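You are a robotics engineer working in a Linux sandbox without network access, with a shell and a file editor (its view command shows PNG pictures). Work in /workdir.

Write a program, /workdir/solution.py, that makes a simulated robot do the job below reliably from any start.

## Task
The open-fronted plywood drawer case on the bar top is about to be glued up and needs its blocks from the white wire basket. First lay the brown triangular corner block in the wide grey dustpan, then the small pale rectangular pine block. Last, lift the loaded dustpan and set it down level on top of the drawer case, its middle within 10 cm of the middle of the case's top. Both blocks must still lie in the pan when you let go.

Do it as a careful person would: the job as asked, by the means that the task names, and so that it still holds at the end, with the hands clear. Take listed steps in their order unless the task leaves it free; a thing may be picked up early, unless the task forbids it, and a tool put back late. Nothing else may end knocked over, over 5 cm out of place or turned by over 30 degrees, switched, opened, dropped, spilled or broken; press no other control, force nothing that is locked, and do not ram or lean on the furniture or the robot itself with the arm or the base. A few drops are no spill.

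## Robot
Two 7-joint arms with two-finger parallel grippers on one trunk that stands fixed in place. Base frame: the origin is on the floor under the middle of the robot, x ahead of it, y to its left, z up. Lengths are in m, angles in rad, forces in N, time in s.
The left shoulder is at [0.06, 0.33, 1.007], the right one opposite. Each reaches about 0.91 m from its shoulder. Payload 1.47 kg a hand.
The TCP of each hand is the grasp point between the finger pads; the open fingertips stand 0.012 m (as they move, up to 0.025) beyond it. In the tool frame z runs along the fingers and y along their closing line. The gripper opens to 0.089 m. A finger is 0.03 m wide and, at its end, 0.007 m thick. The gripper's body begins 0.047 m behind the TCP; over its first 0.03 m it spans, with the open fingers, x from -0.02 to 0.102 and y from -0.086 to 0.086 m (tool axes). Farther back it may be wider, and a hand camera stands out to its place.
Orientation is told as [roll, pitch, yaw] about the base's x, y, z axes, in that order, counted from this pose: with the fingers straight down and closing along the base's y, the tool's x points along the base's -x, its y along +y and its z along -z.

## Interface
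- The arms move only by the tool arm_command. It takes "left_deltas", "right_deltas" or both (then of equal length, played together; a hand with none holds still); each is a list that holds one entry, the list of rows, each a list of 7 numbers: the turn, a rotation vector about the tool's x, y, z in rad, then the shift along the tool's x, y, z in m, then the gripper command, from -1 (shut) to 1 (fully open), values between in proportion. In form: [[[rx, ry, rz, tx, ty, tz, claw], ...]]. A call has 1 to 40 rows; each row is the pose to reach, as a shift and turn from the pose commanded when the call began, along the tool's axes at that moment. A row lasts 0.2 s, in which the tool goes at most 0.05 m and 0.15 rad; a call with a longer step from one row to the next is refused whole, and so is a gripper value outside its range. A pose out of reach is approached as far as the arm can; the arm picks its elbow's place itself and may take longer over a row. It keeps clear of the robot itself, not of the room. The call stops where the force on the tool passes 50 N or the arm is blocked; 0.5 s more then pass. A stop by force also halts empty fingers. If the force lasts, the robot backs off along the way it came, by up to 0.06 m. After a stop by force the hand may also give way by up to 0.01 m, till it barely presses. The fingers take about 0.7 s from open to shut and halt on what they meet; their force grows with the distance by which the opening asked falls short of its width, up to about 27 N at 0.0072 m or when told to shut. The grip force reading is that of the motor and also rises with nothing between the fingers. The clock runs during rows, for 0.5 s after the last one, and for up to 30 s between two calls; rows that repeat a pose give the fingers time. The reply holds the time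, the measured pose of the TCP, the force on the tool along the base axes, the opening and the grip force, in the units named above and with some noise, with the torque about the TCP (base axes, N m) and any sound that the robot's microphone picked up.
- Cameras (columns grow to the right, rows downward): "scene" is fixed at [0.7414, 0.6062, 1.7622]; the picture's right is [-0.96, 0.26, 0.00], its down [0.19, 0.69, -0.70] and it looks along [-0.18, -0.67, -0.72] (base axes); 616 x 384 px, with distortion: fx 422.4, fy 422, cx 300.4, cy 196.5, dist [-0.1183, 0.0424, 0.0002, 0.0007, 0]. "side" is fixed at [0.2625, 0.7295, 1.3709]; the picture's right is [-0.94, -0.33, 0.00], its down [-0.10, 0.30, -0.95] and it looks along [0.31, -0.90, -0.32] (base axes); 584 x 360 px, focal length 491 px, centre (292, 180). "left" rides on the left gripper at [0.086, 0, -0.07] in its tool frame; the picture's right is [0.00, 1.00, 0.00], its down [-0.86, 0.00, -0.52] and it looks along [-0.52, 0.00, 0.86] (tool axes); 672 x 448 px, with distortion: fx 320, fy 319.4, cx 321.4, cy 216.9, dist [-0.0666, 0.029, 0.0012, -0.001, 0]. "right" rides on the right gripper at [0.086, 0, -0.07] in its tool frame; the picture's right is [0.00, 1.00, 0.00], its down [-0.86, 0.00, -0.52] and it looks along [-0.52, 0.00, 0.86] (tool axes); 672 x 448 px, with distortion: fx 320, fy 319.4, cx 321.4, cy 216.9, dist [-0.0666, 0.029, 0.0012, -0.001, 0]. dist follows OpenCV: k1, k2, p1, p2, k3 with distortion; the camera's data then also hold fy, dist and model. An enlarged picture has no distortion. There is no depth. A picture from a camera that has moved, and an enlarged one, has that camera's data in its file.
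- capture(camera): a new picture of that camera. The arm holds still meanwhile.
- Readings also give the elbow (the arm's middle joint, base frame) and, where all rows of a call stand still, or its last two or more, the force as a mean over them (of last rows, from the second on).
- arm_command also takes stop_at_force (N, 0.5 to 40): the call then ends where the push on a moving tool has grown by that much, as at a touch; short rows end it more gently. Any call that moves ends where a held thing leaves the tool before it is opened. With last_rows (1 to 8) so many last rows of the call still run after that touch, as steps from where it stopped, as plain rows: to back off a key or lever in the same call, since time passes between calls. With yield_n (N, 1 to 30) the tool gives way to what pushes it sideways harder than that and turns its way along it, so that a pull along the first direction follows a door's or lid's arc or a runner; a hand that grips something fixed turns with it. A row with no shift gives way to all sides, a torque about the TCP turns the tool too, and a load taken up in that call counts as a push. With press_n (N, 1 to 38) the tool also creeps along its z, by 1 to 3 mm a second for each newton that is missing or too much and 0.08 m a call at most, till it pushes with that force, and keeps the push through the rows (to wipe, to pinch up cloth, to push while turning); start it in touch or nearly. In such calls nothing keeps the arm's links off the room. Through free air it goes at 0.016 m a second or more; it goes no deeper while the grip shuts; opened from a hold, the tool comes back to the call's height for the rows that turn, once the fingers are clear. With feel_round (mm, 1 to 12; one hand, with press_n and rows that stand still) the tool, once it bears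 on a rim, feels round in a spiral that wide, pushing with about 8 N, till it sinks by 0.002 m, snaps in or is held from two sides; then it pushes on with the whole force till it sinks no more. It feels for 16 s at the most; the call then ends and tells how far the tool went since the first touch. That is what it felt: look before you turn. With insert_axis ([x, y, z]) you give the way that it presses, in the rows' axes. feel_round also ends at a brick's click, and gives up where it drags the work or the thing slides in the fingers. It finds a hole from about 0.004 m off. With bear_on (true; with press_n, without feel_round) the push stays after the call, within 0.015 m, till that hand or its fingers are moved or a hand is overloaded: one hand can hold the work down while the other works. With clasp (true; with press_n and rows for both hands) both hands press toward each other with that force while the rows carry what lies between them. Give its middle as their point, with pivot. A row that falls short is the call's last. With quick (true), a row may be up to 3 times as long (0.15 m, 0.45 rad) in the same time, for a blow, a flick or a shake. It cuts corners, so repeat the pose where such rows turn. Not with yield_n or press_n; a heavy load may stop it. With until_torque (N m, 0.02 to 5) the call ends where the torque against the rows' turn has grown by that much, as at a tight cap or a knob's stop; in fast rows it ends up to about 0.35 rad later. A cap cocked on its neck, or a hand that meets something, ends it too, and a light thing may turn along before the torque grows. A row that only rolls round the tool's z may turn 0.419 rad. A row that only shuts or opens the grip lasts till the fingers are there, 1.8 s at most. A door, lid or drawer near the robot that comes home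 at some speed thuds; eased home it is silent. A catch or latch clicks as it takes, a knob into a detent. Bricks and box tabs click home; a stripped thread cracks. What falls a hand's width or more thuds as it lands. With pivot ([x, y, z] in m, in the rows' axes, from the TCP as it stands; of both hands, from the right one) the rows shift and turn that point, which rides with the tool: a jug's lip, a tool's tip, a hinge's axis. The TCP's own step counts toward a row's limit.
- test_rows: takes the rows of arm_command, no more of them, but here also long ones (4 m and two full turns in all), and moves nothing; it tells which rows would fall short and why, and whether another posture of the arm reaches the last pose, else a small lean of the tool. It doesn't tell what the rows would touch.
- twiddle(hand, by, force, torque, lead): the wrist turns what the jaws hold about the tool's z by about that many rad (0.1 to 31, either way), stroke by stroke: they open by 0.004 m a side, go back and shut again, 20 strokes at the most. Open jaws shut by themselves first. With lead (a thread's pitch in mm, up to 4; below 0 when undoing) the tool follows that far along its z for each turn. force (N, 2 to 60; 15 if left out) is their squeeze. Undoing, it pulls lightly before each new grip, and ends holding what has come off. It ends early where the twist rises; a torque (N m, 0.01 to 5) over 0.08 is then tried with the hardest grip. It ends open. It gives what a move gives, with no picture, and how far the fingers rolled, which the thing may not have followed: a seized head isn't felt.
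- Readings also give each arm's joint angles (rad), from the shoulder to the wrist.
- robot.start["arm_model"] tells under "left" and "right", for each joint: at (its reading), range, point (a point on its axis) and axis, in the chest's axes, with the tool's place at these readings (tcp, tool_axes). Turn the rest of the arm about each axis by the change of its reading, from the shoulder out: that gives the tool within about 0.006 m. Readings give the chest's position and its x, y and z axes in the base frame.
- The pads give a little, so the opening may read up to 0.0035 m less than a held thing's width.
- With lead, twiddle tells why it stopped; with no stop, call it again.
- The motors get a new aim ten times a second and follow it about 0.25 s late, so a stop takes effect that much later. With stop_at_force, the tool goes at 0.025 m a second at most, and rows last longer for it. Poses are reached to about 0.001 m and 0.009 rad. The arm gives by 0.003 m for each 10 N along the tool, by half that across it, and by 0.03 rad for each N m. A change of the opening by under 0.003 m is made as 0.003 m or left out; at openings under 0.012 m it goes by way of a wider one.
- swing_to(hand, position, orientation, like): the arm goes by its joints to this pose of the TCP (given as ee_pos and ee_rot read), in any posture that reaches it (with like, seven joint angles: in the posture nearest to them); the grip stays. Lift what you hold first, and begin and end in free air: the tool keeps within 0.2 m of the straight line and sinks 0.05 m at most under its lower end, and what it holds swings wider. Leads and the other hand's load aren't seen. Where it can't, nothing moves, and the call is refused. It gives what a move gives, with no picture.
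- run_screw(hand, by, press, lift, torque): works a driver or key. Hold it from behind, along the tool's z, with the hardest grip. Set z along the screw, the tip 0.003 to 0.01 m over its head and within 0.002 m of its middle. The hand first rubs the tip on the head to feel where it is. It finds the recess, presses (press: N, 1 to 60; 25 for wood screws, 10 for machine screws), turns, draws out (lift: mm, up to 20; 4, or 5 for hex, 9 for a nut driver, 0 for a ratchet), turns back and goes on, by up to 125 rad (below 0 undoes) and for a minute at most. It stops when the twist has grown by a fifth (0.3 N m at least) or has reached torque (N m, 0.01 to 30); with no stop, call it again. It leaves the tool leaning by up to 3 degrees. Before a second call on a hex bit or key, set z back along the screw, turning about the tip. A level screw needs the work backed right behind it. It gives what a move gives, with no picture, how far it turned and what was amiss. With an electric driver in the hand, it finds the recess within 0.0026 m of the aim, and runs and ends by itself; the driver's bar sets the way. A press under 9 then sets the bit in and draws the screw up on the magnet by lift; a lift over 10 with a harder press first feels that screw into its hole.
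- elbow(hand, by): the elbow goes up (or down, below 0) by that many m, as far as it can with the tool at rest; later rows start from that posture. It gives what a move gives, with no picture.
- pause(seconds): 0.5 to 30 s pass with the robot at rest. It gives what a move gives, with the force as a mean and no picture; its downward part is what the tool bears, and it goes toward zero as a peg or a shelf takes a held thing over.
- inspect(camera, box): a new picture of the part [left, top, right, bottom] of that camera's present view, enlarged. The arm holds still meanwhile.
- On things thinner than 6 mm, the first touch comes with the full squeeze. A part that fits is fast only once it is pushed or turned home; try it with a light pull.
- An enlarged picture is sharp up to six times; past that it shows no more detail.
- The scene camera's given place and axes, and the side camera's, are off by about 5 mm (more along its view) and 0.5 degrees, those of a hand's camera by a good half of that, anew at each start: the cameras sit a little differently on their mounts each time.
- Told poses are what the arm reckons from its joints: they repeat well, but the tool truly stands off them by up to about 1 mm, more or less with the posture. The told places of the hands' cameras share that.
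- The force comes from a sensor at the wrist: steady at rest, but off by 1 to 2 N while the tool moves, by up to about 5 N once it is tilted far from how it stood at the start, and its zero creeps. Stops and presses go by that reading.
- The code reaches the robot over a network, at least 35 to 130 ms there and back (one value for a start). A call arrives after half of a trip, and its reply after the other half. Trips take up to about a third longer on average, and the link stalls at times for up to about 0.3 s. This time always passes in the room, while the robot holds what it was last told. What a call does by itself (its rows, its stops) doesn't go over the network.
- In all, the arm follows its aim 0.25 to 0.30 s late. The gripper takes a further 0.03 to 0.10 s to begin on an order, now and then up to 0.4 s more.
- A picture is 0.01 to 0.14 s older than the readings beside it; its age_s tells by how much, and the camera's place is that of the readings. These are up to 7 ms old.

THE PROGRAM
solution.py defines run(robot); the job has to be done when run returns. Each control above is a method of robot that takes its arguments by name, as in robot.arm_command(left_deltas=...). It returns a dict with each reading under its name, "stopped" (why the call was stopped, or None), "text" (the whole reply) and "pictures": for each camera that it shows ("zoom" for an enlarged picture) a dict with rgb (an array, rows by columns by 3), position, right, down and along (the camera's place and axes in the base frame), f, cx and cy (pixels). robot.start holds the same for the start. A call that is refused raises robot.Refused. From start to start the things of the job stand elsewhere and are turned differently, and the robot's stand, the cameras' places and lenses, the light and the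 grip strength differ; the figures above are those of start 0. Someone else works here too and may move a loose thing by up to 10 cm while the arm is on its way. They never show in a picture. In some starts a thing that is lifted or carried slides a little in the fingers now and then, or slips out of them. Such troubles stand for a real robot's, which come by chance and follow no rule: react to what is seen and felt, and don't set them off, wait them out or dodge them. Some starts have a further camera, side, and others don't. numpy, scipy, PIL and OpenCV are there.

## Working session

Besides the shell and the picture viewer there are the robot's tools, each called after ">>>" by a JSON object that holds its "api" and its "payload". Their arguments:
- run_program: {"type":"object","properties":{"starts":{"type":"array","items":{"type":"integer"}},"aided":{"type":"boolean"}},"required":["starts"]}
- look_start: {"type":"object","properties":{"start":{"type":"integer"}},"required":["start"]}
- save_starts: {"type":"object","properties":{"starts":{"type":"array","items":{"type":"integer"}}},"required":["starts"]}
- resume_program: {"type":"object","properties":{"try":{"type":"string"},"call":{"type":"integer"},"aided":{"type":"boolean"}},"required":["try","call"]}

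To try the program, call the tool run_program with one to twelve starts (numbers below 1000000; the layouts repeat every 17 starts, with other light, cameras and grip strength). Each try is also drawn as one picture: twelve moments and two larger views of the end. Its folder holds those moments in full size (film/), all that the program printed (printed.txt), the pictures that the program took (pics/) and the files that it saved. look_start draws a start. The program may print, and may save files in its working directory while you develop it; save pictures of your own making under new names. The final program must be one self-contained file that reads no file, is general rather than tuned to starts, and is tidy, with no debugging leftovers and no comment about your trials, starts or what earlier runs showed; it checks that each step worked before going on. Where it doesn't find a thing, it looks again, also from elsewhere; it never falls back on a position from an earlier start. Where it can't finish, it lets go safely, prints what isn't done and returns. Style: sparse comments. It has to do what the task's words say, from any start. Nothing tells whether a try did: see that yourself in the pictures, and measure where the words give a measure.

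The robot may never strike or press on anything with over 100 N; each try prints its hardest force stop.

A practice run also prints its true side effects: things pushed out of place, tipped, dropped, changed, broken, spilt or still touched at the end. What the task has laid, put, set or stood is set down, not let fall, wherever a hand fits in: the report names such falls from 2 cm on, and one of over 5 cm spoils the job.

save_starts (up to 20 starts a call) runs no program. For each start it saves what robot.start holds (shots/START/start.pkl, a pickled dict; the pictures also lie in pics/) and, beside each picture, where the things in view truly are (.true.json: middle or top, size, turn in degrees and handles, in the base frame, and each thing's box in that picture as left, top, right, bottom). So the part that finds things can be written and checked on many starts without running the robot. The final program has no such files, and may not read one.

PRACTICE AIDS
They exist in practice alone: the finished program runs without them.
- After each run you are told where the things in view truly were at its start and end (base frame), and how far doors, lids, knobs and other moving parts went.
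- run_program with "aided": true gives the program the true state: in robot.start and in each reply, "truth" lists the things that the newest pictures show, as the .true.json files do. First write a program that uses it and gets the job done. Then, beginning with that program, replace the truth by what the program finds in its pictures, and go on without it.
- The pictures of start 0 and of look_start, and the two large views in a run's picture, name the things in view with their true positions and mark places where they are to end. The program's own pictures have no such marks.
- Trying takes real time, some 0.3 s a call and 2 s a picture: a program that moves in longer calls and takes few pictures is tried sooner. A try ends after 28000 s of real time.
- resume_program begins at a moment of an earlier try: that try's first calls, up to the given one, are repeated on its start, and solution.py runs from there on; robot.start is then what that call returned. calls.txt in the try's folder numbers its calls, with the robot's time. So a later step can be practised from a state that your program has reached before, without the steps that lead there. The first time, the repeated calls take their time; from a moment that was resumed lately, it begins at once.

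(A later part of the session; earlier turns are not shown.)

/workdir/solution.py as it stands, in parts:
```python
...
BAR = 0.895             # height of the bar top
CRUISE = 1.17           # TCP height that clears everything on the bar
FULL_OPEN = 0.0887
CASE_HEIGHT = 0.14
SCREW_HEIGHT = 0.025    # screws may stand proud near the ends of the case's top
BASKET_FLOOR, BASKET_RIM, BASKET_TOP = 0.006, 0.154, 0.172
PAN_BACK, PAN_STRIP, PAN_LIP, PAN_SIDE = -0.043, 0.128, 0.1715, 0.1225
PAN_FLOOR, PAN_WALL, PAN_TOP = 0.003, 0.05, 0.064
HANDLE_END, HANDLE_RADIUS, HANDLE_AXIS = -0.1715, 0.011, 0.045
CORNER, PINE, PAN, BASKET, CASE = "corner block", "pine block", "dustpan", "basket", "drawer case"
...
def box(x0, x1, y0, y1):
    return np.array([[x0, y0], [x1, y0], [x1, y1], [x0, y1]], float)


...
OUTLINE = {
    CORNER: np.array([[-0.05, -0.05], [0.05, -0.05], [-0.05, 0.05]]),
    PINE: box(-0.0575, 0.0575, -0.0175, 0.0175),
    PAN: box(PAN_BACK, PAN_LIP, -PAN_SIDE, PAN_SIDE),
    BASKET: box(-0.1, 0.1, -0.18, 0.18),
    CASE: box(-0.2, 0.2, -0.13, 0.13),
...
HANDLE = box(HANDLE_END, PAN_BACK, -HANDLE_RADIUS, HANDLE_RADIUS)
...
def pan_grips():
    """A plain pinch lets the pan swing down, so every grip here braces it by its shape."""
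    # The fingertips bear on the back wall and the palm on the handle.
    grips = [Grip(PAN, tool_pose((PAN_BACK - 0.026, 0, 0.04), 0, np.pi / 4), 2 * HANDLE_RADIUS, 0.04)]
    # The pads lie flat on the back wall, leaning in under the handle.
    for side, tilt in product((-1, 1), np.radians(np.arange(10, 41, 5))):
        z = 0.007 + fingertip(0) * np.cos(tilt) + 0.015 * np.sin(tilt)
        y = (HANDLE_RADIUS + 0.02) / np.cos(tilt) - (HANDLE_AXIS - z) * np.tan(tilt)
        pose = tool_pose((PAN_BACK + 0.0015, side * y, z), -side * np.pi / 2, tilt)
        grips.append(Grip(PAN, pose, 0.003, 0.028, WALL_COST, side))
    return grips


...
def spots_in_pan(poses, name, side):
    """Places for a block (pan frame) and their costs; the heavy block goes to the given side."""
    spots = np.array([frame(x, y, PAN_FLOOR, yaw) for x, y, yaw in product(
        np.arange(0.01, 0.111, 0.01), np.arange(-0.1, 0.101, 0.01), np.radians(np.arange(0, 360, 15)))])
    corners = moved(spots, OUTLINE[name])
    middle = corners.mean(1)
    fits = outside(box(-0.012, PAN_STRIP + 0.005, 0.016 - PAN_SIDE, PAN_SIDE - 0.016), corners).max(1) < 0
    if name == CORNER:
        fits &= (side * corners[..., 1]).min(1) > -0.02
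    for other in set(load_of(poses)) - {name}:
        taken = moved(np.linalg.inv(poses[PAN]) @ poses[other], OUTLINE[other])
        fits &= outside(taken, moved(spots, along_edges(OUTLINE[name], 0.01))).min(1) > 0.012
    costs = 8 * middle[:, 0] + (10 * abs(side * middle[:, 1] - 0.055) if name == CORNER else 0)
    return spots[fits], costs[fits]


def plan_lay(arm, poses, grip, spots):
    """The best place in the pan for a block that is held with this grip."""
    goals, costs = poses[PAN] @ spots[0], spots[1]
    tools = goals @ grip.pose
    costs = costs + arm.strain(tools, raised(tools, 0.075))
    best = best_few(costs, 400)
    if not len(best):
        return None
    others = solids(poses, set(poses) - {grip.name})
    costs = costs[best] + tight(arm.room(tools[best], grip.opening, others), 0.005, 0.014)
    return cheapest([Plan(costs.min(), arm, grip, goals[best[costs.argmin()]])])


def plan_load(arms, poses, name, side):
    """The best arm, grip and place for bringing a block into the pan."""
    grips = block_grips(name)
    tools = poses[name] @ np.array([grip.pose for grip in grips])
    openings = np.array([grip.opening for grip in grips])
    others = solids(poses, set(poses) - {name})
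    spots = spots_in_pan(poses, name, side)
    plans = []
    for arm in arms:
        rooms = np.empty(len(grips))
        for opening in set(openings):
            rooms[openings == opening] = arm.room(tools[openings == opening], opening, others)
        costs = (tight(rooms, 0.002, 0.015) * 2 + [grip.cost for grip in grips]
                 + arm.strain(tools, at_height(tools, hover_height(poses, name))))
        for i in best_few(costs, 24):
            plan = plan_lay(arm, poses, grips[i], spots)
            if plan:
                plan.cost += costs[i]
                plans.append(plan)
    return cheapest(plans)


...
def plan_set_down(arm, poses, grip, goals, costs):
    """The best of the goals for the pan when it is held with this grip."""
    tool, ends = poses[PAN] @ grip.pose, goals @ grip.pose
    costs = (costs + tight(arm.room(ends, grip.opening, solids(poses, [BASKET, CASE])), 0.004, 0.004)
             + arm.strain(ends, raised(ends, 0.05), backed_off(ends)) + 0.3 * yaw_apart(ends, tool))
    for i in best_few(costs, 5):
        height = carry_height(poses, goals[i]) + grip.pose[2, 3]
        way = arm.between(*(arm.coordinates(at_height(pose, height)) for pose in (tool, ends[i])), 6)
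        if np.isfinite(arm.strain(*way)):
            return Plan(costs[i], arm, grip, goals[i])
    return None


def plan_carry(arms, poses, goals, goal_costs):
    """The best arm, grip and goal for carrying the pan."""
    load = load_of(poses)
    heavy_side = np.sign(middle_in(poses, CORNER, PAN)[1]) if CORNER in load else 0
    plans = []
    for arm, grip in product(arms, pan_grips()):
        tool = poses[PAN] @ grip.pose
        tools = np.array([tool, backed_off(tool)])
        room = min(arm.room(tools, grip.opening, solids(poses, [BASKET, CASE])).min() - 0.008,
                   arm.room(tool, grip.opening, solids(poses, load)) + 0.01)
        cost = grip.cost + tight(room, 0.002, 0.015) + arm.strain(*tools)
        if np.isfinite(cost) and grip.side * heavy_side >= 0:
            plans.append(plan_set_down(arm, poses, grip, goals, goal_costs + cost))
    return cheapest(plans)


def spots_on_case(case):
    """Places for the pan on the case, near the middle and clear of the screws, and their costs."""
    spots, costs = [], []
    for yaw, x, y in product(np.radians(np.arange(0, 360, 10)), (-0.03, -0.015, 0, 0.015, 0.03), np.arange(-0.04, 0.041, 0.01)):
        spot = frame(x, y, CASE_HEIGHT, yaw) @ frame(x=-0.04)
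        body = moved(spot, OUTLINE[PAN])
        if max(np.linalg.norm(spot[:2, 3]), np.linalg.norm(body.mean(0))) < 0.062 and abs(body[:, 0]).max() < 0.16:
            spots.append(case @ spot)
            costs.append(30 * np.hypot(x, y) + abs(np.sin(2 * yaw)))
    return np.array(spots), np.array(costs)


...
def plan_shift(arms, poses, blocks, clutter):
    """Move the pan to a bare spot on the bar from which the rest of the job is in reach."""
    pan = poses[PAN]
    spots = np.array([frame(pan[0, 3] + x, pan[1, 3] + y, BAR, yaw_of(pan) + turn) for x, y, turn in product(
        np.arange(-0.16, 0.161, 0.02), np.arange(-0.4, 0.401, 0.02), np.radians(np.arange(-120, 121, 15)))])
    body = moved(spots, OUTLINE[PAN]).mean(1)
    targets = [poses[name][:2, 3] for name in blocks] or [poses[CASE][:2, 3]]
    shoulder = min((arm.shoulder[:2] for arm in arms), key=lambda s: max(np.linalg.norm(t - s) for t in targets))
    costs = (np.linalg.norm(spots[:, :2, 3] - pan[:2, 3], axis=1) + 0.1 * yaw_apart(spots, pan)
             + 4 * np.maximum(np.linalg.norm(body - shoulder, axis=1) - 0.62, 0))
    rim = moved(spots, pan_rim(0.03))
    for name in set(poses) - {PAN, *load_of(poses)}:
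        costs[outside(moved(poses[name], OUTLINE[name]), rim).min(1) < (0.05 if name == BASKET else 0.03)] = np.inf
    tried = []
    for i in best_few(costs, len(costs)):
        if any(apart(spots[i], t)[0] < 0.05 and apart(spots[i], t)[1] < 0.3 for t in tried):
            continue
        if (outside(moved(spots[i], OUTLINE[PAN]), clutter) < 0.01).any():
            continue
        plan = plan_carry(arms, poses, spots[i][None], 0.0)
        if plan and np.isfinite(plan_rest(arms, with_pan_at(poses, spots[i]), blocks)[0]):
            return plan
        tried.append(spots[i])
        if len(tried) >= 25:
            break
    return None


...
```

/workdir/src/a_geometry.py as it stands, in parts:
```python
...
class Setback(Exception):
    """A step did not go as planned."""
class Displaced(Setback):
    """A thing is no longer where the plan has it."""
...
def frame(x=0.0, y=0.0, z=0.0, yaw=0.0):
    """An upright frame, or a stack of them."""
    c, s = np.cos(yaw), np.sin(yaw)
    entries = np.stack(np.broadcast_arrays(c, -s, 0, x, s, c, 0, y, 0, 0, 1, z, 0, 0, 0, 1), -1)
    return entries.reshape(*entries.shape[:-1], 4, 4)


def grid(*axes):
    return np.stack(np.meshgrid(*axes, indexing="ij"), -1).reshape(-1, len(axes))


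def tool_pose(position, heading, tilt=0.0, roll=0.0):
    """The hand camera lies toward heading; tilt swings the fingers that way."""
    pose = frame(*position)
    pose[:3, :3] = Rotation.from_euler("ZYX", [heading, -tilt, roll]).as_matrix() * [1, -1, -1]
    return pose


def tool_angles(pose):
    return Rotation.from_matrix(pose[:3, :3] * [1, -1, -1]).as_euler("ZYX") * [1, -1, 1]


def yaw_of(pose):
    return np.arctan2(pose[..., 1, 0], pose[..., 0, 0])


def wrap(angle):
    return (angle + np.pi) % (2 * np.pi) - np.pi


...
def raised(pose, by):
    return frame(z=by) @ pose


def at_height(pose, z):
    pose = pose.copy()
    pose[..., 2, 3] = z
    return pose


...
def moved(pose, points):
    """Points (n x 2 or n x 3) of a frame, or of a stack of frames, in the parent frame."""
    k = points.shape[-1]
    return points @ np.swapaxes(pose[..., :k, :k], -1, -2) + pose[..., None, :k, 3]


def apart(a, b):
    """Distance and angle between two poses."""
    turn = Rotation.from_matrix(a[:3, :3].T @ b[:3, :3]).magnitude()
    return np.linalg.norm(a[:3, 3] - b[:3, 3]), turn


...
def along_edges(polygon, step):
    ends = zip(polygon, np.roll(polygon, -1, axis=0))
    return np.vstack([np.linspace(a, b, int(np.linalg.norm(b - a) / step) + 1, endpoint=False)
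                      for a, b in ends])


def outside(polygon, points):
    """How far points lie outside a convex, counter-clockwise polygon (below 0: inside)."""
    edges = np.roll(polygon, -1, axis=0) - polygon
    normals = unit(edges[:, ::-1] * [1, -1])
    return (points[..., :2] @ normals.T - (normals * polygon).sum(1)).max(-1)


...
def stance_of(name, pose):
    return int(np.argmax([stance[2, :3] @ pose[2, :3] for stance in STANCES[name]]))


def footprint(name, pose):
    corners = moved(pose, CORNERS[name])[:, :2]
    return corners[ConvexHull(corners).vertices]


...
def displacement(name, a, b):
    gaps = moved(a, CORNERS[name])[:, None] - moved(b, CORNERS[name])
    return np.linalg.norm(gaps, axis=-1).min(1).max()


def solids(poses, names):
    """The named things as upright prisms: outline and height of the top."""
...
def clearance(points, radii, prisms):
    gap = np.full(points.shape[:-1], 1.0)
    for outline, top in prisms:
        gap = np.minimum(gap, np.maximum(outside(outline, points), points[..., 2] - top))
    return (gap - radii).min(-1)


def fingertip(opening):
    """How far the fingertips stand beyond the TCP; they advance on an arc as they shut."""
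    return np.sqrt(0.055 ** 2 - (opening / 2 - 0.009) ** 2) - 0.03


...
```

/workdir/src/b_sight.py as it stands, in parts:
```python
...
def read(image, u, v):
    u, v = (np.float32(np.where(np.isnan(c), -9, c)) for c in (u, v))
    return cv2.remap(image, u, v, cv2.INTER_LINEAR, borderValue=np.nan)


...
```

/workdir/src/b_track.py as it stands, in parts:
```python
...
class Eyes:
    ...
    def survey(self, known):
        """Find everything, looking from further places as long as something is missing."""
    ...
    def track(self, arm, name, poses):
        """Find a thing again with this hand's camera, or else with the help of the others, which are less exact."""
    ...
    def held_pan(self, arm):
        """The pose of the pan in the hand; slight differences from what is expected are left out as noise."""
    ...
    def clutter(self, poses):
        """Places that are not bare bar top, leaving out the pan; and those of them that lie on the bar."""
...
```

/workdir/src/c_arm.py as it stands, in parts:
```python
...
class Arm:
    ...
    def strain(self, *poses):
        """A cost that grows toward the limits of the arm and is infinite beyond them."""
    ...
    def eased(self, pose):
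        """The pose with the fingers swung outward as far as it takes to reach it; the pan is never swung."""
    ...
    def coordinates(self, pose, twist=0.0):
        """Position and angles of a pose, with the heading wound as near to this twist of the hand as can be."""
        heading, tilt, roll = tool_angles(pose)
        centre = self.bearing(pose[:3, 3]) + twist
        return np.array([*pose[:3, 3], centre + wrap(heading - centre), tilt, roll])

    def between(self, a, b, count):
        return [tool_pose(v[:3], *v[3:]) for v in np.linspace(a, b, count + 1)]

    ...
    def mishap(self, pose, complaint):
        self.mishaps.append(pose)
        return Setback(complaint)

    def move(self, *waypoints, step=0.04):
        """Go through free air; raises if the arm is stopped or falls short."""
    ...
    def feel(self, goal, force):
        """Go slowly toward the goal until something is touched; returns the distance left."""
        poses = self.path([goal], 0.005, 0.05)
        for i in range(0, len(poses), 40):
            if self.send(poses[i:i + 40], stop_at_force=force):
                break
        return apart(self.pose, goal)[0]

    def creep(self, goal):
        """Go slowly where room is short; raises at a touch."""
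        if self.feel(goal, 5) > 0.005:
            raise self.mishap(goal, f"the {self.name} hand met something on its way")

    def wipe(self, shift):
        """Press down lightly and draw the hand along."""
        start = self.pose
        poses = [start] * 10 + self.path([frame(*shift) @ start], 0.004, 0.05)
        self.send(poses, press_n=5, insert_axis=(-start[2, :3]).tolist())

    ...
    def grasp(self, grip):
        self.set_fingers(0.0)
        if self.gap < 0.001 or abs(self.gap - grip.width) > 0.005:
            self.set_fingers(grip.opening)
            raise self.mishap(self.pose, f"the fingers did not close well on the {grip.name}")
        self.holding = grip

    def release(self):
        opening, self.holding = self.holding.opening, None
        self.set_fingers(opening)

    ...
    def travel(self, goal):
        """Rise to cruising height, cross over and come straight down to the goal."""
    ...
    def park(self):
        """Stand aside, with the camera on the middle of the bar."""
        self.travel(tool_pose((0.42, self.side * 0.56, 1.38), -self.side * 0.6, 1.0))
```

```bash
cd /workdir; cat > src/d_plan.py <<'E'
# ---------------------------------------------------------------- planning

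@dataclass
class Grip:
    name: str
    pose: np.ndarray        # the tool in the frame of the thing
    width: float
    opening: float
    cost: float = 0.0
    side: int = 0           # side of the pan's handle on which the back wall is pinched


@dataclass
class Plan:
    cost: float
    arm: Arm
    grip: Grip
    goal: np.ndarray        # where the thing goes


def cheapest(plans):
    return min((p for p in plans if p and np.isfinite(p.cost)), key=lambda p: p.cost, default=None)


def best_few(costs, count):
    return np.argsort(costs)[:min(np.isfinite(costs).sum(), count)]


def tight(room, least, ample):
    return np.where(room < least, np.inf, 100 * np.maximum(ample - room, 0))


def yaw_apart(a, b):
    return abs(wrap(yaw_of(a) - yaw_of(b)))


def corners_in(poses, name, holder):
    return moved(np.linalg.inv(poses[holder]) @ poses[name], CORNERS[name])


def within(poses, name, holder):
    return bool(outside(OUTLINE[holder], corners_in(poses, name, holder).mean(0)) < 0)


def load_of(poses):
    return [name for name in BLOCKS if within(poses, name, PAN)]


def with_moved(poses, name, goal):
    """The poses after a thing has gone to the goal; the pan takes its load along."""
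    shift = goal @ np.linalg.inv(poses[name])
    return {**poses, **{rider: shift @ poses[rider] for rider in [name] + load_of(poses) * (name == PAN)}}


def lead_in(name, tools):
    """Where the hand waits before it closes in on a thing, and where it goes after letting go."""
    return tools @ frame(z=-0.06) if name == PAN else raised(tools, 0.06)


def hover_height(poses, name):
    return BAR + BASKET_TOP + 0.045 if within(poses, name, BASKET) else moved(poses[name], CORNERS[name])[:, 2].max() + 0.12


@cache
def block_grips(name, stance):
    corners = moved(STANCES[name][stance], CORNERS[name])
    _, width, height = np.ptp(corners, axis=0)
    if (name, stance) == (CORNER, 0):
        # One pad lies on the long side and the other on the right-angled edge.
        width, direction, places = 0.0707, -np.pi / 4, [(-0.0083, -0.0083)]
    else:
        direction, places = 0, [(x, 0) for x in np.linspace(-0.04, 0.04, 17) if name == PINE or abs(x) < 0.011]
    lowest = max(0.003, height - 0.058)
    grips = []
    for place, flip, tilt, lift, play in product(places, (0, np.pi), np.radians(np.arange(-30, 41, 5)),
                                                 np.arange(lowest, height - 0.015, 0.018)[:2], (0.022, 0.012)):
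        z = lift + fingertip(width) * np.cos(tilt) + 0.015 * abs(np.sin(tilt))
        pose = np.linalg.inv(STANCES[name][stance]) @ tool_pose((*place, z), direction + flip, tilt)
        cost = 15 * abs(place[0]) + 2.5 * abs(tilt) + 80 * (lift - lowest) + 100 * (0.022 - play)
        grips.append(Grip(name, pose, width, min(width + play, FULL_OPEN), cost))
    return grips


def grip_costs(arm, poses, name):
    """The grips for a block as it lies, and what each costs this arm."""
    grips = block_grips(name, stance_of(name, poses[name]))
    tools = poses[name] @ np.array([grip.pose for grip in grips])
    openings = np.array([grip.opening for grip in grips])
    costs = [grip.cost for grip in grips] + arm.strain(tools, at_height(tools, hover_height(poses, name)))
    others = solids(poses, set(poses) - {name})
    floor = [(box(-2, 2, -2, 2), moved(poses[name], CORNERS[name])[:, 2].min())]
    for opening in set(openings):
        these = openings == opening
        costs[these] += 2 * tight(arm.room(tools[these], opening, others), 0.005, 0.015)
        costs[these] += tight(arm.room(tools[these], opening, floor), -0.001, -0.001)
    return grips, costs


def grip_cost(arms, poses, name):
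    return min(grip_costs(arm, poses, name)[1].min() for arm in arms)


def spots_in_pan(poses, name, side):
    """Places for a block (pan frame) and their costs; the heavy block goes to the given side."""
    stance = STANCES[name][stance_of(name, poses[name])]
    x, y, yaw = grid(np.arange(0.01, 0.1, 0.01), np.arange(-0.1, 0.101, 0.01), np.radians(np.arange(0, 360, 15))).T
    spots = frame(x, y, PAN_FLOOR, yaw)
    rim = moved(spots, along_edges(footprint(name, stance), 0.01))
    fits = outside(box(-0.012, 0.115, 0.016 - PAN_SIDE, PAN_SIDE - 0.016), rim).max(1) < 0
    costs = 8 * x
    if name == CORNER:
        fits &= (side * rim[..., 1]).min(1) > -0.02
        costs += 10 * abs(side * y - 0.055)
    for other in set(load_of(poses)) - {name}:
        fits &= outside(footprint(other, np.linalg.inv(poses[PAN]) @ poses[other]), rim).min(1) > 0.012
    return spots[fits] @ stance, costs[fits]


def plan_lay(arm, poses, grip, spots):
    """The best place in the pan for a block that is held with this grip."""
    goals, costs = poses[PAN] @ spots[0], spots[1]
    tools = goals @ grip.pose
    costs = costs + arm.strain(tools, raised(tools, 0.075))
    best = best_few(costs, 400)
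    if not len(best):
        return None
    others = solids(poses, set(poses) - {grip.name})
    costs = costs[best] + tight(arm.room(tools[best], grip.opening, others), 0.005, 0.014)
    return cheapest([Plan(costs.min(), arm, grip, goals[best[costs.argmin()]])])


def plan_load(arms, poses, name, side):
    """The best arm, grip and place for bringing a block into the pan."""
    spots = spots_in_pan(poses, name, side)
    plans = []
    for arm in arms:
        grips, costs = grip_costs(arm, poses, name)
        for i in best_few(costs, 30):
            plan = plan_lay(arm, poses, grips[i], spots)
            plans.append(plan and replace(plan, cost=plan.cost + costs[i]))
    return cheapest(plans)


def plan_drag(arms, poses, name):
    """Draw a block that no grip fits, with the shut fingers on its top, to where one does."""
    pose, others = poses[name], solids(poses, set(poses) - {name})
    corners = moved(pose, CORNERS[name])
    rim = np.insert(along_edges(footprint(name, pose), 0.005), 2, corners[:, 2].min() + 0.005, axis=1)
    leanings = grid(np.radians(np.arange(0, 360, 15)), np.radians(np.arange(-20, 21, 5)))
    top = [*corners[:, :2].mean(0), corners[:, 2].max()]
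    tools = np.array([tool_pose(top, *leaning) for leaning in leanings]) @ frame(z=-fingertip(0))
    plans = []
    for length, angle in grid([0.025, 0.04, 0.06], np.radians(np.arange(0, 360, 30))):
        # The fingertips slide somewhat, so the block may go only part of the way.
        way = frame(*np.outer([np.cos(angle), np.sin(angle)], length * np.linspace(0, 1, 6)))
        gaps = clearance(moved(way, rim), 0, others)
        if gaps.min() < min(gaps[0], 0.005) - 0.001:
            continue
        cost = 20 * length + max(grip_cost(arms, with_moved(poses, name, way[i] @ pose), name) for i in (3, 5))
        for arm in arms:
            room = np.minimum(arm.room(tools, 0.0, others), arm.room(way[-1] @ tools, 0.0, others))
            costs = (cost + 5 * abs(leanings[:, 1]) + 2 * tight(room, 0.004, 0.012)
                     + arm.strain(tools, way[-1] @ tools, at_height(tools, hover_height(poses, name))))
            grip = Grip(name, np.linalg.inv(pose) @ tools[costs.argmin()], 0.0, 0.0)
            plans.append(Plan(costs.min(), arm, grip, way[-1] @ pose))
    return cheapest(plans)


def pan_grips():
    """A plain pinch lets the pan swing down, so every grip here braces it by its shape."""
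    # The fingertips bear on the back wall and the palm on the handle.
    grips = [Grip(PAN, tool_pose((PAN_BACK - 0.025, 0, 0.04), 0, np.pi / 4), 2 * HANDLE_RADIUS, 0.04)]
    # The pads lie flat on the back wall, leaning in under the handle.
    for side, tilt in product((-1, 1), np.radians(np.arange(10, 41, 5))):
        z = 0.007 + fingertip(0) * np.cos(tilt) + 0.015 * np.sin(tilt)
        y = (HANDLE_RADIUS + 0.02) / np.cos(tilt) - (HANDLE_AXIS - z) * np.tan(tilt)
        pose = tool_pose((PAN_BACK + 0.0015, side * y, z), -side * np.pi / 2, tilt)
        grips.append(Grip(PAN, pose, 0.003, 0.028, 1.0, side))
    return grips


def pan_rim(step):
    return np.vstack([along_edges(OUTLINE[PAN], step), along_edges(HANDLE, step)])


def carry_height(poses, goal):
    """Height for the pan's underside that clears whatever lies on its way, even if it sags in the fingers."""
    start = poses[PAN]
    yaws = yaw_of(start) + np.linspace(0, wrap(yaw_of(goal) - yaw_of(start)), 12)
    swept = moved(frame(*np.linspace(start[:3, 3], goal[:3, 3], 12).T, yaws), pan_rim(0.02))
    height = max(start[2, 3], goal[2, 3]) + 0.07
    for name, top in ((CASE, CASE_HEIGHT + SCREW_HEIGHT), (BASKET, BASKET_TOP)):
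        if outside(moved(poses[name], OUTLINE[name]), swept).min() < 0.025:
            height = max(height, BAR + top + 0.05)
    return height


def plan_set_down(arm, poses, grip, goals, costs):
    """The best of the goals for the pan when it is held with this grip."""
    tool, ends = poses[PAN] @ grip.pose, goals @ grip.pose
    costs = (costs + tight(arm.room(ends, grip.opening, solids(poses, [BASKET, CASE])), 0.004, 0.004)
             + arm.strain(ends, raised(ends, 0.075), lead_in(PAN, ends)) + 0.3 * yaw_apart(ends, tool))
    for i in best_few(costs, 5):
        height = carry_height(poses, goals[i]) + grip.pose[2, 3]
        way = arm.between(*(arm.coordinates(at_height(pose, height)) for pose in (tool, ends[i])), 6)
        if np.isfinite(arm.strain(*way)):
            return Plan(costs[i], arm, grip, goals[i])
    return None


def plan_carry(arms, poses, goals, goal_costs):
    """The best arm, grip and goal for carrying the pan."""
    load = load_of(poses)
    heavy_side = np.sign(corners_in(poses, CORNER, PAN)[:, 1].mean()) if CORNER in load else 0
    plans = []
    for arm, grip in product(arms, pan_grips()):
        tool = poses[PAN] @ grip.pose
        tools = np.array([tool, lead_in(PAN, tool)])
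        room = min(arm.room(tools, grip.opening, solids(poses, [BASKET, CASE])).min() - 0.008,
                   arm.room(tool, grip.opening, solids(poses, load)) + 0.01)
        cost = grip.cost + tight(room, 0.002, 0.015) + arm.strain(*tools)
        if np.isfinite(cost) and grip.side * heavy_side >= 0:
            plans.append(plan_set_down(arm, poses, grip, goals, goal_costs + cost))
    return cheapest(plans)


def spots_on_case(case):
    """Places for the pan on the case, near the middle and clear of the screws, and their costs."""
    x, y, yaw = grid(np.linspace(-0.03, 0.03, 5), np.linspace(-0.04, 0.04, 9), np.radians(np.arange(0, 360, 10))).T
    spots = frame(x, y, CASE_HEIGHT, yaw) @ frame(x=-0.04)
    body = moved(spots, OUTLINE[PAN])
    off_middle = np.linalg.norm([spots[:, :2, 3], body.mean(1)], axis=-1).max(0)
    fits = (off_middle < 0.062) & (abs(body[..., 0]).max(1) < 0.16)
    return case @ spots[fits], (30 * np.hypot(x, y) + abs(np.sin(2 * yaw)))[fits]


def plan_rest(arms, poses, blocks):
    """The side of the pan for the heavy block with which loading and delivery go best; None if they don't."""
    goals = spots_on_case(poses[CASE])
    blocks = [name for name in blocks if np.isfinite(grip_cost(arms, poses, name))]
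    totals = {}
    for side in (-1, 1) if CORNER in blocks else (0,):
        cost, future = 0.0, dict(poses)
        for name in blocks:
            plan = plan_load(arms, future, name, side)
            if not plan:
                break
            cost, future[name] = cost + plan.cost, plan.goal
        else:
            if delivery := plan_carry(arms, future, *goals):
                totals[side] = cost + delivery.cost
    return min(totals, key=totals.get, default=None)


def plan_shift(arms, poses, blocks, not_bare, clutter):
    """Move the pan to a bare spot on the bar from which the rest of the job is in reach."""
    pan = poses[PAN]
    x, y, turn = grid(np.arange(0.3, 0.75, 0.02), np.arange(-0.4, 0.401, 0.02), np.radians(np.arange(-120, 121, 15))).T
    spots = frame(x, pan[1, 3] + y, BAR, yaw_of(pan) + turn)
    body = moved(spots, OUTLINE[PAN]).mean(1)
    targets = [poses[name][:2, 3] for name in blocks] or [poses[CASE][:2, 3]]
    shoulder = min((arm.shoulder[:2] for arm in arms), key=lambda s: max(np.linalg.norm(t - s) for t in targets))
    costs = (np.linalg.norm(spots[:, :2, 3] - pan[:2, 3], axis=1) + 0.1 * abs(turn)
             + 4 * np.maximum(np.linalg.norm(body - shoulder, axis=1) - 0.62, 0))
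    rim = moved(spots, pan_rim(0.03))
    for name in set(poses) - {PAN, *load_of(poses)}:
        costs[outside(footprint(name, poses[name]), rim).min(1) < (0.05 if name == BASKET else 0.03)] = np.inf
    tried = []
    for spot in spots[best_few(costs, len(costs))]:
        if (any(np.all(np.less(apart(spot, other), (0.05, 0.3))) for other in tried)
                or (outside(moved(spot, OUTLINE[PAN]), not_bare) < 0.01).any()
                or (outside(moved(spot, HANDLE), clutter) < 0.03).any()):
            continue
        plan = plan_carry(arms, poses, spot[None], 0.0)
        if plan and plan_rest(arms, with_moved(poses, PAN, spot), blocks) is not None:
            return plan
        tried.append(spot)
        if len(tried) == 40:
            break
    return None
E
cat > src/e_job.py <<'E'
# ---------------------------------------------------------------- the job

def require(plan, complaint):
    if plan is None:
        raise Setback(complaint)
    return plan


class Job:
    def __init__(self, robot):
        readings = dict(robot.start)
        self.arms = [Arm(robot, name, readings) for name in ("left", "right")]
        self.eyes = Eyes(robot, self.arms)
        self.poses = {}
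        self.origin = None      # where the held thing was picked up

    def confirm(self, arm, name, tolerance=0.012):
        before, now = self.poses[name], self.eyes.track(arm, name, self.poses)
        self.poses = with_moved(self.poses, name, now)
        if displacement(name, before, now) > tolerance:
            raise Displaced(f"the {name} has moved")

    def close_in(self, arm, name, tool, height):
        """Come down from a height to the lead-in of a tool pose, watching the thing; returns the corrected pose."""
        for other in self.arms:
            if other is not arm:
                other.park()
        kind = arm.holding.name if arm.holding else name
        tool = np.linalg.inv(self.poses[name]) @ tool
        arm.travel(arm.eased(at_height(lead_in(kind, self.poses[name] @ tool), height)))
        self.confirm(arm, name)
        arm.creep(lead_in(kind, self.poses[name] @ tool))
        self.confirm(arm, name)
        arm.move(lead_in(kind, self.poses[name] @ tool))
        return self.poses[name] @ tool

    def take(self, arm, grip, height):
        arm.opening = grip.opening
        tool = self.close_in(arm, grip.name, self.poses[grip.name] @ grip.pose, height)
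        try:
            arm.creep(tool)
            arm.grasp(grip)
        except Setback:
            arm.move(lead_in(grip.name, arm.pose), step=0.01)
            raise
        self.origin = arm.load_pose

    def let_go(self, arm):
        name = arm.holding.name
        self.poses = with_moved(self.poses, name, arm.load_pose)
        arm.release()
        arm.move(lead_in(name, arm.pose), step=0.01)

    def put_down(self, arm, goal):
        """Lower what is held until the surface bears it, which is early if it has slid down in the fingers."""
        name, tool = arm.holding.name, goal @ arm.holding.pose
        force, slide = (6, 0.055) if name == PAN else (3, 0.035)
        arm.feel(raised(tool, -0.015), force)
        if not -0.013 < arm.pose[2, 3] - tool[2, 3] < slide:
            raise arm.mishap(tool, f"the {name} did not come to rest where it should")
        arm.holding = replace(arm.holding, pose=np.linalg.inv(goal) @ arm.pose)
        self.let_go(arm)

    def load(self, plan, side):
        arm, grip, name = plan.arm, plan.grip, plan.grip.name
        height = hover_height(self.poses, name)
        self.take(arm, grip, height)
        tool = arm.pose
        if within(self.poses, name, BASKET):
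            # Draw away from the wires, which would catch the block.
            corners = corners_in(self.poses, name, BASKET)[:, :2]
            excess = corners - np.clip(corners, (-0.089, -0.169), (0.089, 0.169))
            tool[:2, 3] -= self.poses[BASKET][:2, :2] @ (excess.min(0) + excess.max(0))
        arm.move(raised(tool, 0.02), step=0.01)
        arm.move(at_height(tool, height), step=0.025)
        for _ in range(3):
            with suppress(Displaced):
                tool = plan.goal @ grip.pose
                tool = self.close_in(arm, PAN, tool, tool[2, 3] + 0.16)
                return self.put_down(arm, tool @ np.linalg.inv(grip.pose))
            plan = require(plan_lay(arm, self.poses, grip, spots_in_pan(self.poses, name, side)), "the pan is out of reach")
        raise Setback("the pan does not stay in place")

    def drag(self, plan):
        arm, name = plan.arm, plan.grip.name
        shift = (plan.goal - self.poses[name])[:3, 3]
        arm.opening = 0.0
        tool = self.close_in(arm, name, self.poses[name] @ plan.grip.pose, hover_height(self.poses, name))
        if not 0.002 < arm.feel(raised(tool, -0.01), 3) < 0.022:
            raise arm.mishap(tool, f"the top of the {name} was not felt where it should be")
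        arm.wipe(shift)
        arm.move(lead_in(name, arm.pose), step=0.01)

    def allow_for_slide(self, arm):
        arm.holding = replace(arm.holding, pose=np.linalg.inv(self.eyes.held_pan(arm)) @ arm.pose)

    def carry(self, plan, onto_case):
        arm, goal = plan.arm, plan.goal
        height = carry_height(self.poses, goal)
        self.take(arm, plan.grip, self.poses[PAN][2, 3] + 0.2)
        arm.move(raised(arm.pose, 0.025), step=0.005)
        arm.move(at_height(self.origin, height) @ arm.holding.pose)
        self.allow_for_slide(arm)
        arm.move(*(at_height(pan, height) @ arm.holding.pose for pan in (self.origin, goal)))
        if onto_case:
            spot = np.linalg.inv(self.poses[CASE]) @ goal
            try:
                self.confirm(arm, CASE, 0.025)
            except Displaced:
                goal = self.poses[CASE] @ spot
                arm.move(at_height(goal, height) @ arm.holding.pose)
        self.put_down(arm, goal)

    def recover(self):
        """Put what is held back where it came from, or failing that straight down."""
        for arm in self.arms:
            with suppress(Setback):
                if arm.holding:
                    arm.travel(arm.eased(at_height(self.origin @ arm.holding.pose, CRUISE + 0.001)))
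                    self.put_down(arm, self.origin)
            with suppress(Setback):
                if arm.holding:
                    arm.feel(at_height(arm.pose, BAR), 5)
                    self.let_go(arm)

    def is_laid(self, name):
        """Whether a block is in the pan; one that lies out by the lip is laid anew if it can be gripped."""
        if not within(self.poses, name, PAN):
            return False
        return corners_in(self.poses, name, PAN)[:, 0].max() < 0.15 or np.isinf(grip_cost(self.arms, self.poses, name))

    def is_delivered(self):
        pan = np.linalg.inv(self.poses[CASE]) @ self.poses[PAN]
        middles = moved(pan, np.array([(0, 0), OUTLINE[PAN].mean(0)]))
        return pan[2, 3] > CASE_HEIGHT / 2 and np.linalg.norm(middles, axis=1).max() < 0.085

    def left_to_do(self):
        if not self.poses:
            return ["nothing has been moved"]
        return ([f"the {name} is not in the pan" for name in BLOCKS if not within(self.poses, name, PAN)]
                + ["the pan is not on the middle of the case"] * (not self.is_delivered()))

    def advance(self):
        """Do what comes next, as things stand."""
        arms, poses = self.arms, self.poses
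        blocks = [name for name in BLOCKS if not self.is_laid(name)]
        if blocks and np.isinf(grip_cost(arms, poses, blocks[0])):
            return self.drag(require(plan_drag(arms, poses, blocks[0]), f"the {blocks[0]} cannot be gripped"))
        # The corner block is laid anew if the pan cannot be carried with it on that side.
        for todo in (blocks, [name for name in BLOCKS if name == CORNER or name in blocks]):
            side = plan_rest(arms, poses, todo)
            if side is not None and todo:
                return self.load(require(plan_load(arms, poses, todo[0], side), f"the {todo[0]} cannot be laid"), side)
            if side is not None:
                return self.carry(plan_carry(arms, poses, *spots_on_case(poses[CASE])), onto_case=True)
        plan = require(plan_shift(arms, poses, blocks, *self.eyes.clutter(poses)), "the pan is out of reach")
        return self.carry(plan, onto_case=False)


def run(robot):
    job = Job(robot)
    for _ in range(24):
        try:
            job.poses = job.eyes.survey(job.poses)
            if not job.left_to_do():
                print("Done: both blocks lie in the pan, which stands on the middle of the case.")
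                return
            job.advance()
        except Setback as setback:
            print(f"Setback: {setback}.")
            job.recover()
    for arm in job.arms:
        with suppress(Setback):
            arm.park()
    print("Not done:", "; ".join(job.left_to_do() or ["the result could not be checked"]) + ".")
E
cat > dev/offplan.py <<'E'
import sys, time, pickle, json, glob, types
import numpy as np
exec(''.join(open(f'/workdir/src/{n}.py').read() for n in ('a_geometry','c_arm','d_plan')))
NAMES={'corner block':CORNER,'pine block':PINE,'dustpan':PAN,'freezer basket':BASKET,'plywood drawer case':CASE}
def true_poses(things):
    return {NAMES[t['name']]:frame(t['centre'][0],t['centre'][1],t['foot_top_z'][0],np.radians(t['yaw'])) for t in things if t['name'] in NAMES}
def d(p):
    if p is None: return None
    tool=p.goal@p.grip.pose
    return f"{p.arm.name} c{p.cost:.2f} grip {np.round(p.grip.pose[:3,3],3)} {np.round(np.degrees(tool_angles(p.grip.pose)))} goal {np.round(p.goal[:3,3],3)} {np.degrees(yaw_of(p.goal)):.0f}"
def world(s):
    st=pickle.load(open(f'/workdir/shots/{s}/start.pkl','rb')); P={}
    for f in glob.glob(f'/workdir/shots/{s}/pics/*.true.json'): P.update(true_poses(json.load(open(f))['things']))
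    if BASKET not in P: P[BASKET]=frame(0.45,0.56,BAR)
    rb=types.SimpleNamespace(start=st); return [Arm(rb,h,st) for h in ('left','right')],P
def shift(arms,P,blocks):
    edge=P[BASKET][0,3]-0.15
    cl=np.array([[edge,y] for y in np.arange(-1,1,0.01)])
    return plan_shift(arms,P,blocks,cl,np.zeros((0,2)))
if __name__=='__main__':
  for s in [0,1,2,3,4,5,6,7,8,9,10,12,13,14,15,16]:
    arms,P=world(s)
    t=time.time(); side=plan_rest(arms,P,[CORNER,PINE]); print('==',s,side,round(time.time()-t,2))
    if side is None:
        t=time.time(); p=shift(arms,P,[CORNER,PINE]); print('  shift',np.round(P[PAN][:2,3],3),round(np.degrees(yaw_of(P[PAN]))),d(p),round(time.time()-t,2))
        if not p: continue
        P=with_moved(P,PAN,p.goal); side=plan_rest(arms,P,[CORNER,PINE])
    for n in (CORNER,PINE):
        p=plan_load(arms,P,n,side); print('  ',n[:4],d(p)); P[n]=p.goal
    print('   deli',d(plan_carry(arms,P,*spots_on_case(P[CASE]))))
E
python3 dev/offplan.py
```

```text
== 0 None 0.31
  shift [ 0.523 -0.42 ] 74 right c1.60 grip [-0.041  0.029  0.033] [-90.  10.  -0.] goal [ 0.3   -0.28   0.895] 164 1.19
   corn left c1.89 grip [-0.025 -0.025  0.024] [135. -10.   0.] goal [ 0.248 -0.303  0.898] -106
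   pine left c3.60 grip [-0.01  0.    0.03] [ 0. 10.  0.] goal [ 0.268 -0.209  0.898] -31
   deli right c3.18 grip [-0.041  0.031  0.035] [-90.  40.   0.] goal [ 0.849 -0.142  1.035] 93
== 1 -1 0.82
   corn right c1.08 grip [-0.025 -0.025  0.024] [135. -10.   0.] goal [ 0.366 -0.517  0.898] 175
   pine right c2.01 grip [-0.01  0.    0.03] [ 0. 10.  0.] goal [ 0.485 -0.495  0.898] -50
   deli right c3.73 grip [-0.041 -0.029  0.035] [90. 20.  0.] goal [ 0.77  -0.412  1.035] -83
== 2 1 0.81
   corn left c1.04 grip [-0.025 -0.025  0.023] [135.  -5.  -0.] goal [ 0.439 -0.083  0.898] 109
   pine left c1.96 grip [0.   0.   0.03] [ 0. 15.  0.] goal [ 0.559 -0.076  0.898] -56
   deli right c1.06 grip [-0.068  0.     0.04 ] [ 0. 45.  0.] goal [ 0.82  -0.105  1.035] -4
== 3 -1 0.87
   corn left c1.07 grip [-0.025 -0.025  0.024] [135. -10.   0.] goal [0.414 0.018 0.898] -175
   pine left c1.95 grip [-0.01  0.    0.03] [ 0. 10.  0.] goal [0.526 0.061 0.898] -40
   deli left c1.74 grip [-0.041 -0.031  0.035] [90. 40. -0.] goal [0.827 0.135 1.035] -88
== 4 -1 0.95
   corn left c1.18 grip [-0.025 -0.025  0.024] [135. -10.   0.] goal [0.476 0.007 0.898] -107
   pine left c1.97 grip [-0.01  0.    0.03] [ 0. 10.  0.] goal [0.478 0.117 0.898] -47
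   deli left c0.17 grip [-0.068  0.     0.04 ] [ 0. 45.  0.] goal [0.785 0.168 1.035] 4
== 5 None 0.77
  shift [ 0.507 -0.092] -83 right c1.31 grip [-0.041 -0.029  0.033] [90. 10.  0.] goal [ 0.46  -0.052  0.895] -38 1.26
   corn left c0.99 grip [-0.025 -0.025  0.023] [135.  -5.  -0.] goal [ 0.464 -0.131  0.898] -143
   pine left c2.08 grip [-0.01  0.    0.03] [ 0. 10.  0.] goal [ 0.536 -0.036  0.898] -8
   deli right c1.56 grip [-0.068  0.     0.04 ] [ 0. 45.  0.] goal [ 0.821 -0.076  1.035] -2
== 6 1 0.78
   corn left c1.51 grip [-0.025 -0.025  0.023] [135.  -5.  -0.] goal [ 0.432 -0.16   0.898] -155
   pine left c2.59 grip [-0.01  0.    0.03] [ 0. 10.  0.] goal [ 0.53  -0.132  0.898] -80
   deli right c0.86 grip [-0.068  0.     0.04 ] [ 0. 45.  0.] goal [ 0.835 -0.193  1.035] -6
== 7 1 0.69
   corn left c2.13 grip [-0.025 -0.025  0.023] [135.  -5.  -0.] goal [ 0.455 -0.198  0.898] -103
   pine left c3.58 grip [0.01  0.    0.031] [ 0. 20.  0.] goal [ 0.519 -0.247  0.898] -28
   deli right c0.74 grip [-0.068  0.     0.04 ] [ 0. 45.  0.] goal [ 0.804 -0.167  1.035] -21
== 8 -1 0.55
   corn left c3.37 grip [-0.025 -0.025  0.025] [-45.  20.   0.] goal [ 0.557 -0.221  0.898] -0
   pine left c3.91 grip [0.   0.   0.03] [ 0. 15.  0.] goal [ 0.46  -0.228  0.898] -75
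   deli right c0.82 grip [-0.068  0.     0.04 ] [ 0. 45.  0.] goal [ 0.813 -0.065  1.035] -3
== 9 1 0.68
   corn left c3.20 grip [-0.025 -0.025  0.026] [-45.  25.  -0.] goal [ 0.49  -0.251  0.898] 6
   pine left c1.77 grip [0.   0.   0.03] [ 0. 15.  0.] goal [ 0.516 -0.174  0.898] -69
   deli right c3.42 grip [-0.041  0.031  0.035] [-90.  40.   0.] goal [ 0.866 -0.221  1.035] 92
== 10 None 0.19
  shift [ 0.57  -0.378] 90 right c1.54 grip [-0.041  0.029  0.033] [-90.  10.  -0.] goal [ 0.3   -0.278  0.895] 165 1.19
   corn left c1.91 grip [-0.025 -0.025  0.024] [135. -10.   0.] goal [ 0.249 -0.302  0.898] -105
   pine left c3.60 grip [-0.01  0.    0.03] [ 0. 10.  0.] goal [ 0.267 -0.207  0.898] -30
   deli right c3.40 grip [-0.041  0.031  0.035] [-90.  40.   0.] goal [ 0.875 -0.288  1.035] 78
== 12 -1 1.0
   corn left c1.20 grip [-0.025 -0.025  0.024] [135. -10.   0.] goal [ 0.493 -0.066  0.898] -98
   pine left c1.94 grip [-0.01  0.    0.03] [ 0. 10.  0.] goal [0.478 0.044 0.898] -38
   deli left c0.17 grip [-0.068  0.     0.04 ] [ 0. 45.  0.] goal [0.795 0.24  1.035] 4
== 13 -1 0.54
   corn left c3.14 grip [-0.025 -0.025  0.026] [-45.  25.  -0.] goal [ 0.545 -0.25   0.898] -11
   pine left c2.79 grip [0.01  0.    0.031] [ 0. 20.  0.] goal [ 0.435 -0.259  0.898] -71
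   deli right c1.30 grip [-0.068  0.     0.04 ] [ 0. 45.  0.] goal [ 0.856 -0.211  1.035] -8
== 14 None 0.2
  shift [ 0.533 -0.248] -65 right c0.57 grip [-0.068  0.     0.04 ] [ 0. 45.  0.] goal [ 0.48  -0.108  0.895] -5 1.13
   corn left c2.22 grip [-0.025 -0.025  0.024] [135. -10.   0.] goal [ 0.513 -0.069  0.898] 100
   pine left c3.11 grip [0.01  0.    0.031] [ 0. 20.  0.] goal [ 0.525 -0.172  0.898] -5
   deli right c0.15 grip [-0.068  0.     0.04 ] [ 0. 45.  0.] goal [ 0.848 -0.226  1.035] 5
== 15 -1 0.84
   corn right c1.14 grip [-0.025 -0.025  0.024] [135. -10.   0.] goal [ 0.471 -0.524  0.898] -98
   pine right c2.01 grip [-0.01  0.    0.03] [ 0. 10.  0.] goal [ 0.456 -0.414  0.898] -38
   deli right c2.40 grip [-0.041 -0.031  0.035] [90. 40. -0.] goal [ 0.804 -0.3    1.035] -98
== 16 1 0.6
   corn left c2.65 grip [-0.025 -0.025  0.025] [-45.  20.   0.] goal [ 0.482 -0.248  0.898] -10
   pine left c3.71 grip [-0.01  0.    0.03] [ 0. 10.  0.] goal [ 0.385 -0.238  0.898] -85
   deli right c4.51 grip [-0.041  0.029  0.036] [-90.  30.   0.] goal [ 0.813 -0.203  1.035] 93
```

```bash
cd /workdir; df -h . | tail -1; du -sh runs; ls runs/014_start25/pics | head -20; cat runs/014_start25/pics/$(ls runs/014_start25/pics | grep json | head -5 | tail -1) | head -c 600; echo; head -12 runs/014_start25/calls.txt | cut -c1-150
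```

```text
/dev/vda        252G  2.7G   79G   4% /
1.3G	runs
000_left.json
000_left.png
000_right.json
000_right.png
000_scene.json
000_scene.png
000_side.json
000_side.png
004_left.json
004_left.png
005_right.json
005_right.png
006_scene.json
006_scene.png
011_left.json
011_left.png
014_left.json
014_left.png
024_left.json
024_left.png
{"position": [0.4373, 0.2607, 1.52], "right": [-0.0052, -1.0, -0.0018], "down": [-0.8977, 0.0055, -0.4406], "along": [0.4406, -0.0006, -0.8978], "f": 320.0, "cx": 321.4, "cy": 216.9, "fy": 319.4, "dist": [-0.0666, 0.029, 0.0012, -0.001, 0], "model": "radial", "age_s": 0.095}
1 4.0 s swing_to
2 8.1 s swing_to
3 8.1 s capture
4 8.2 s capture
5 8.3 s capture
6 11.8 s swing_to
7 15.5 s swing_to
8 16.5 s arm_command
9 16.6 s capture
10 22.3 s arm_command
11 22.4 s capture
12 23.2 s arm_command
```

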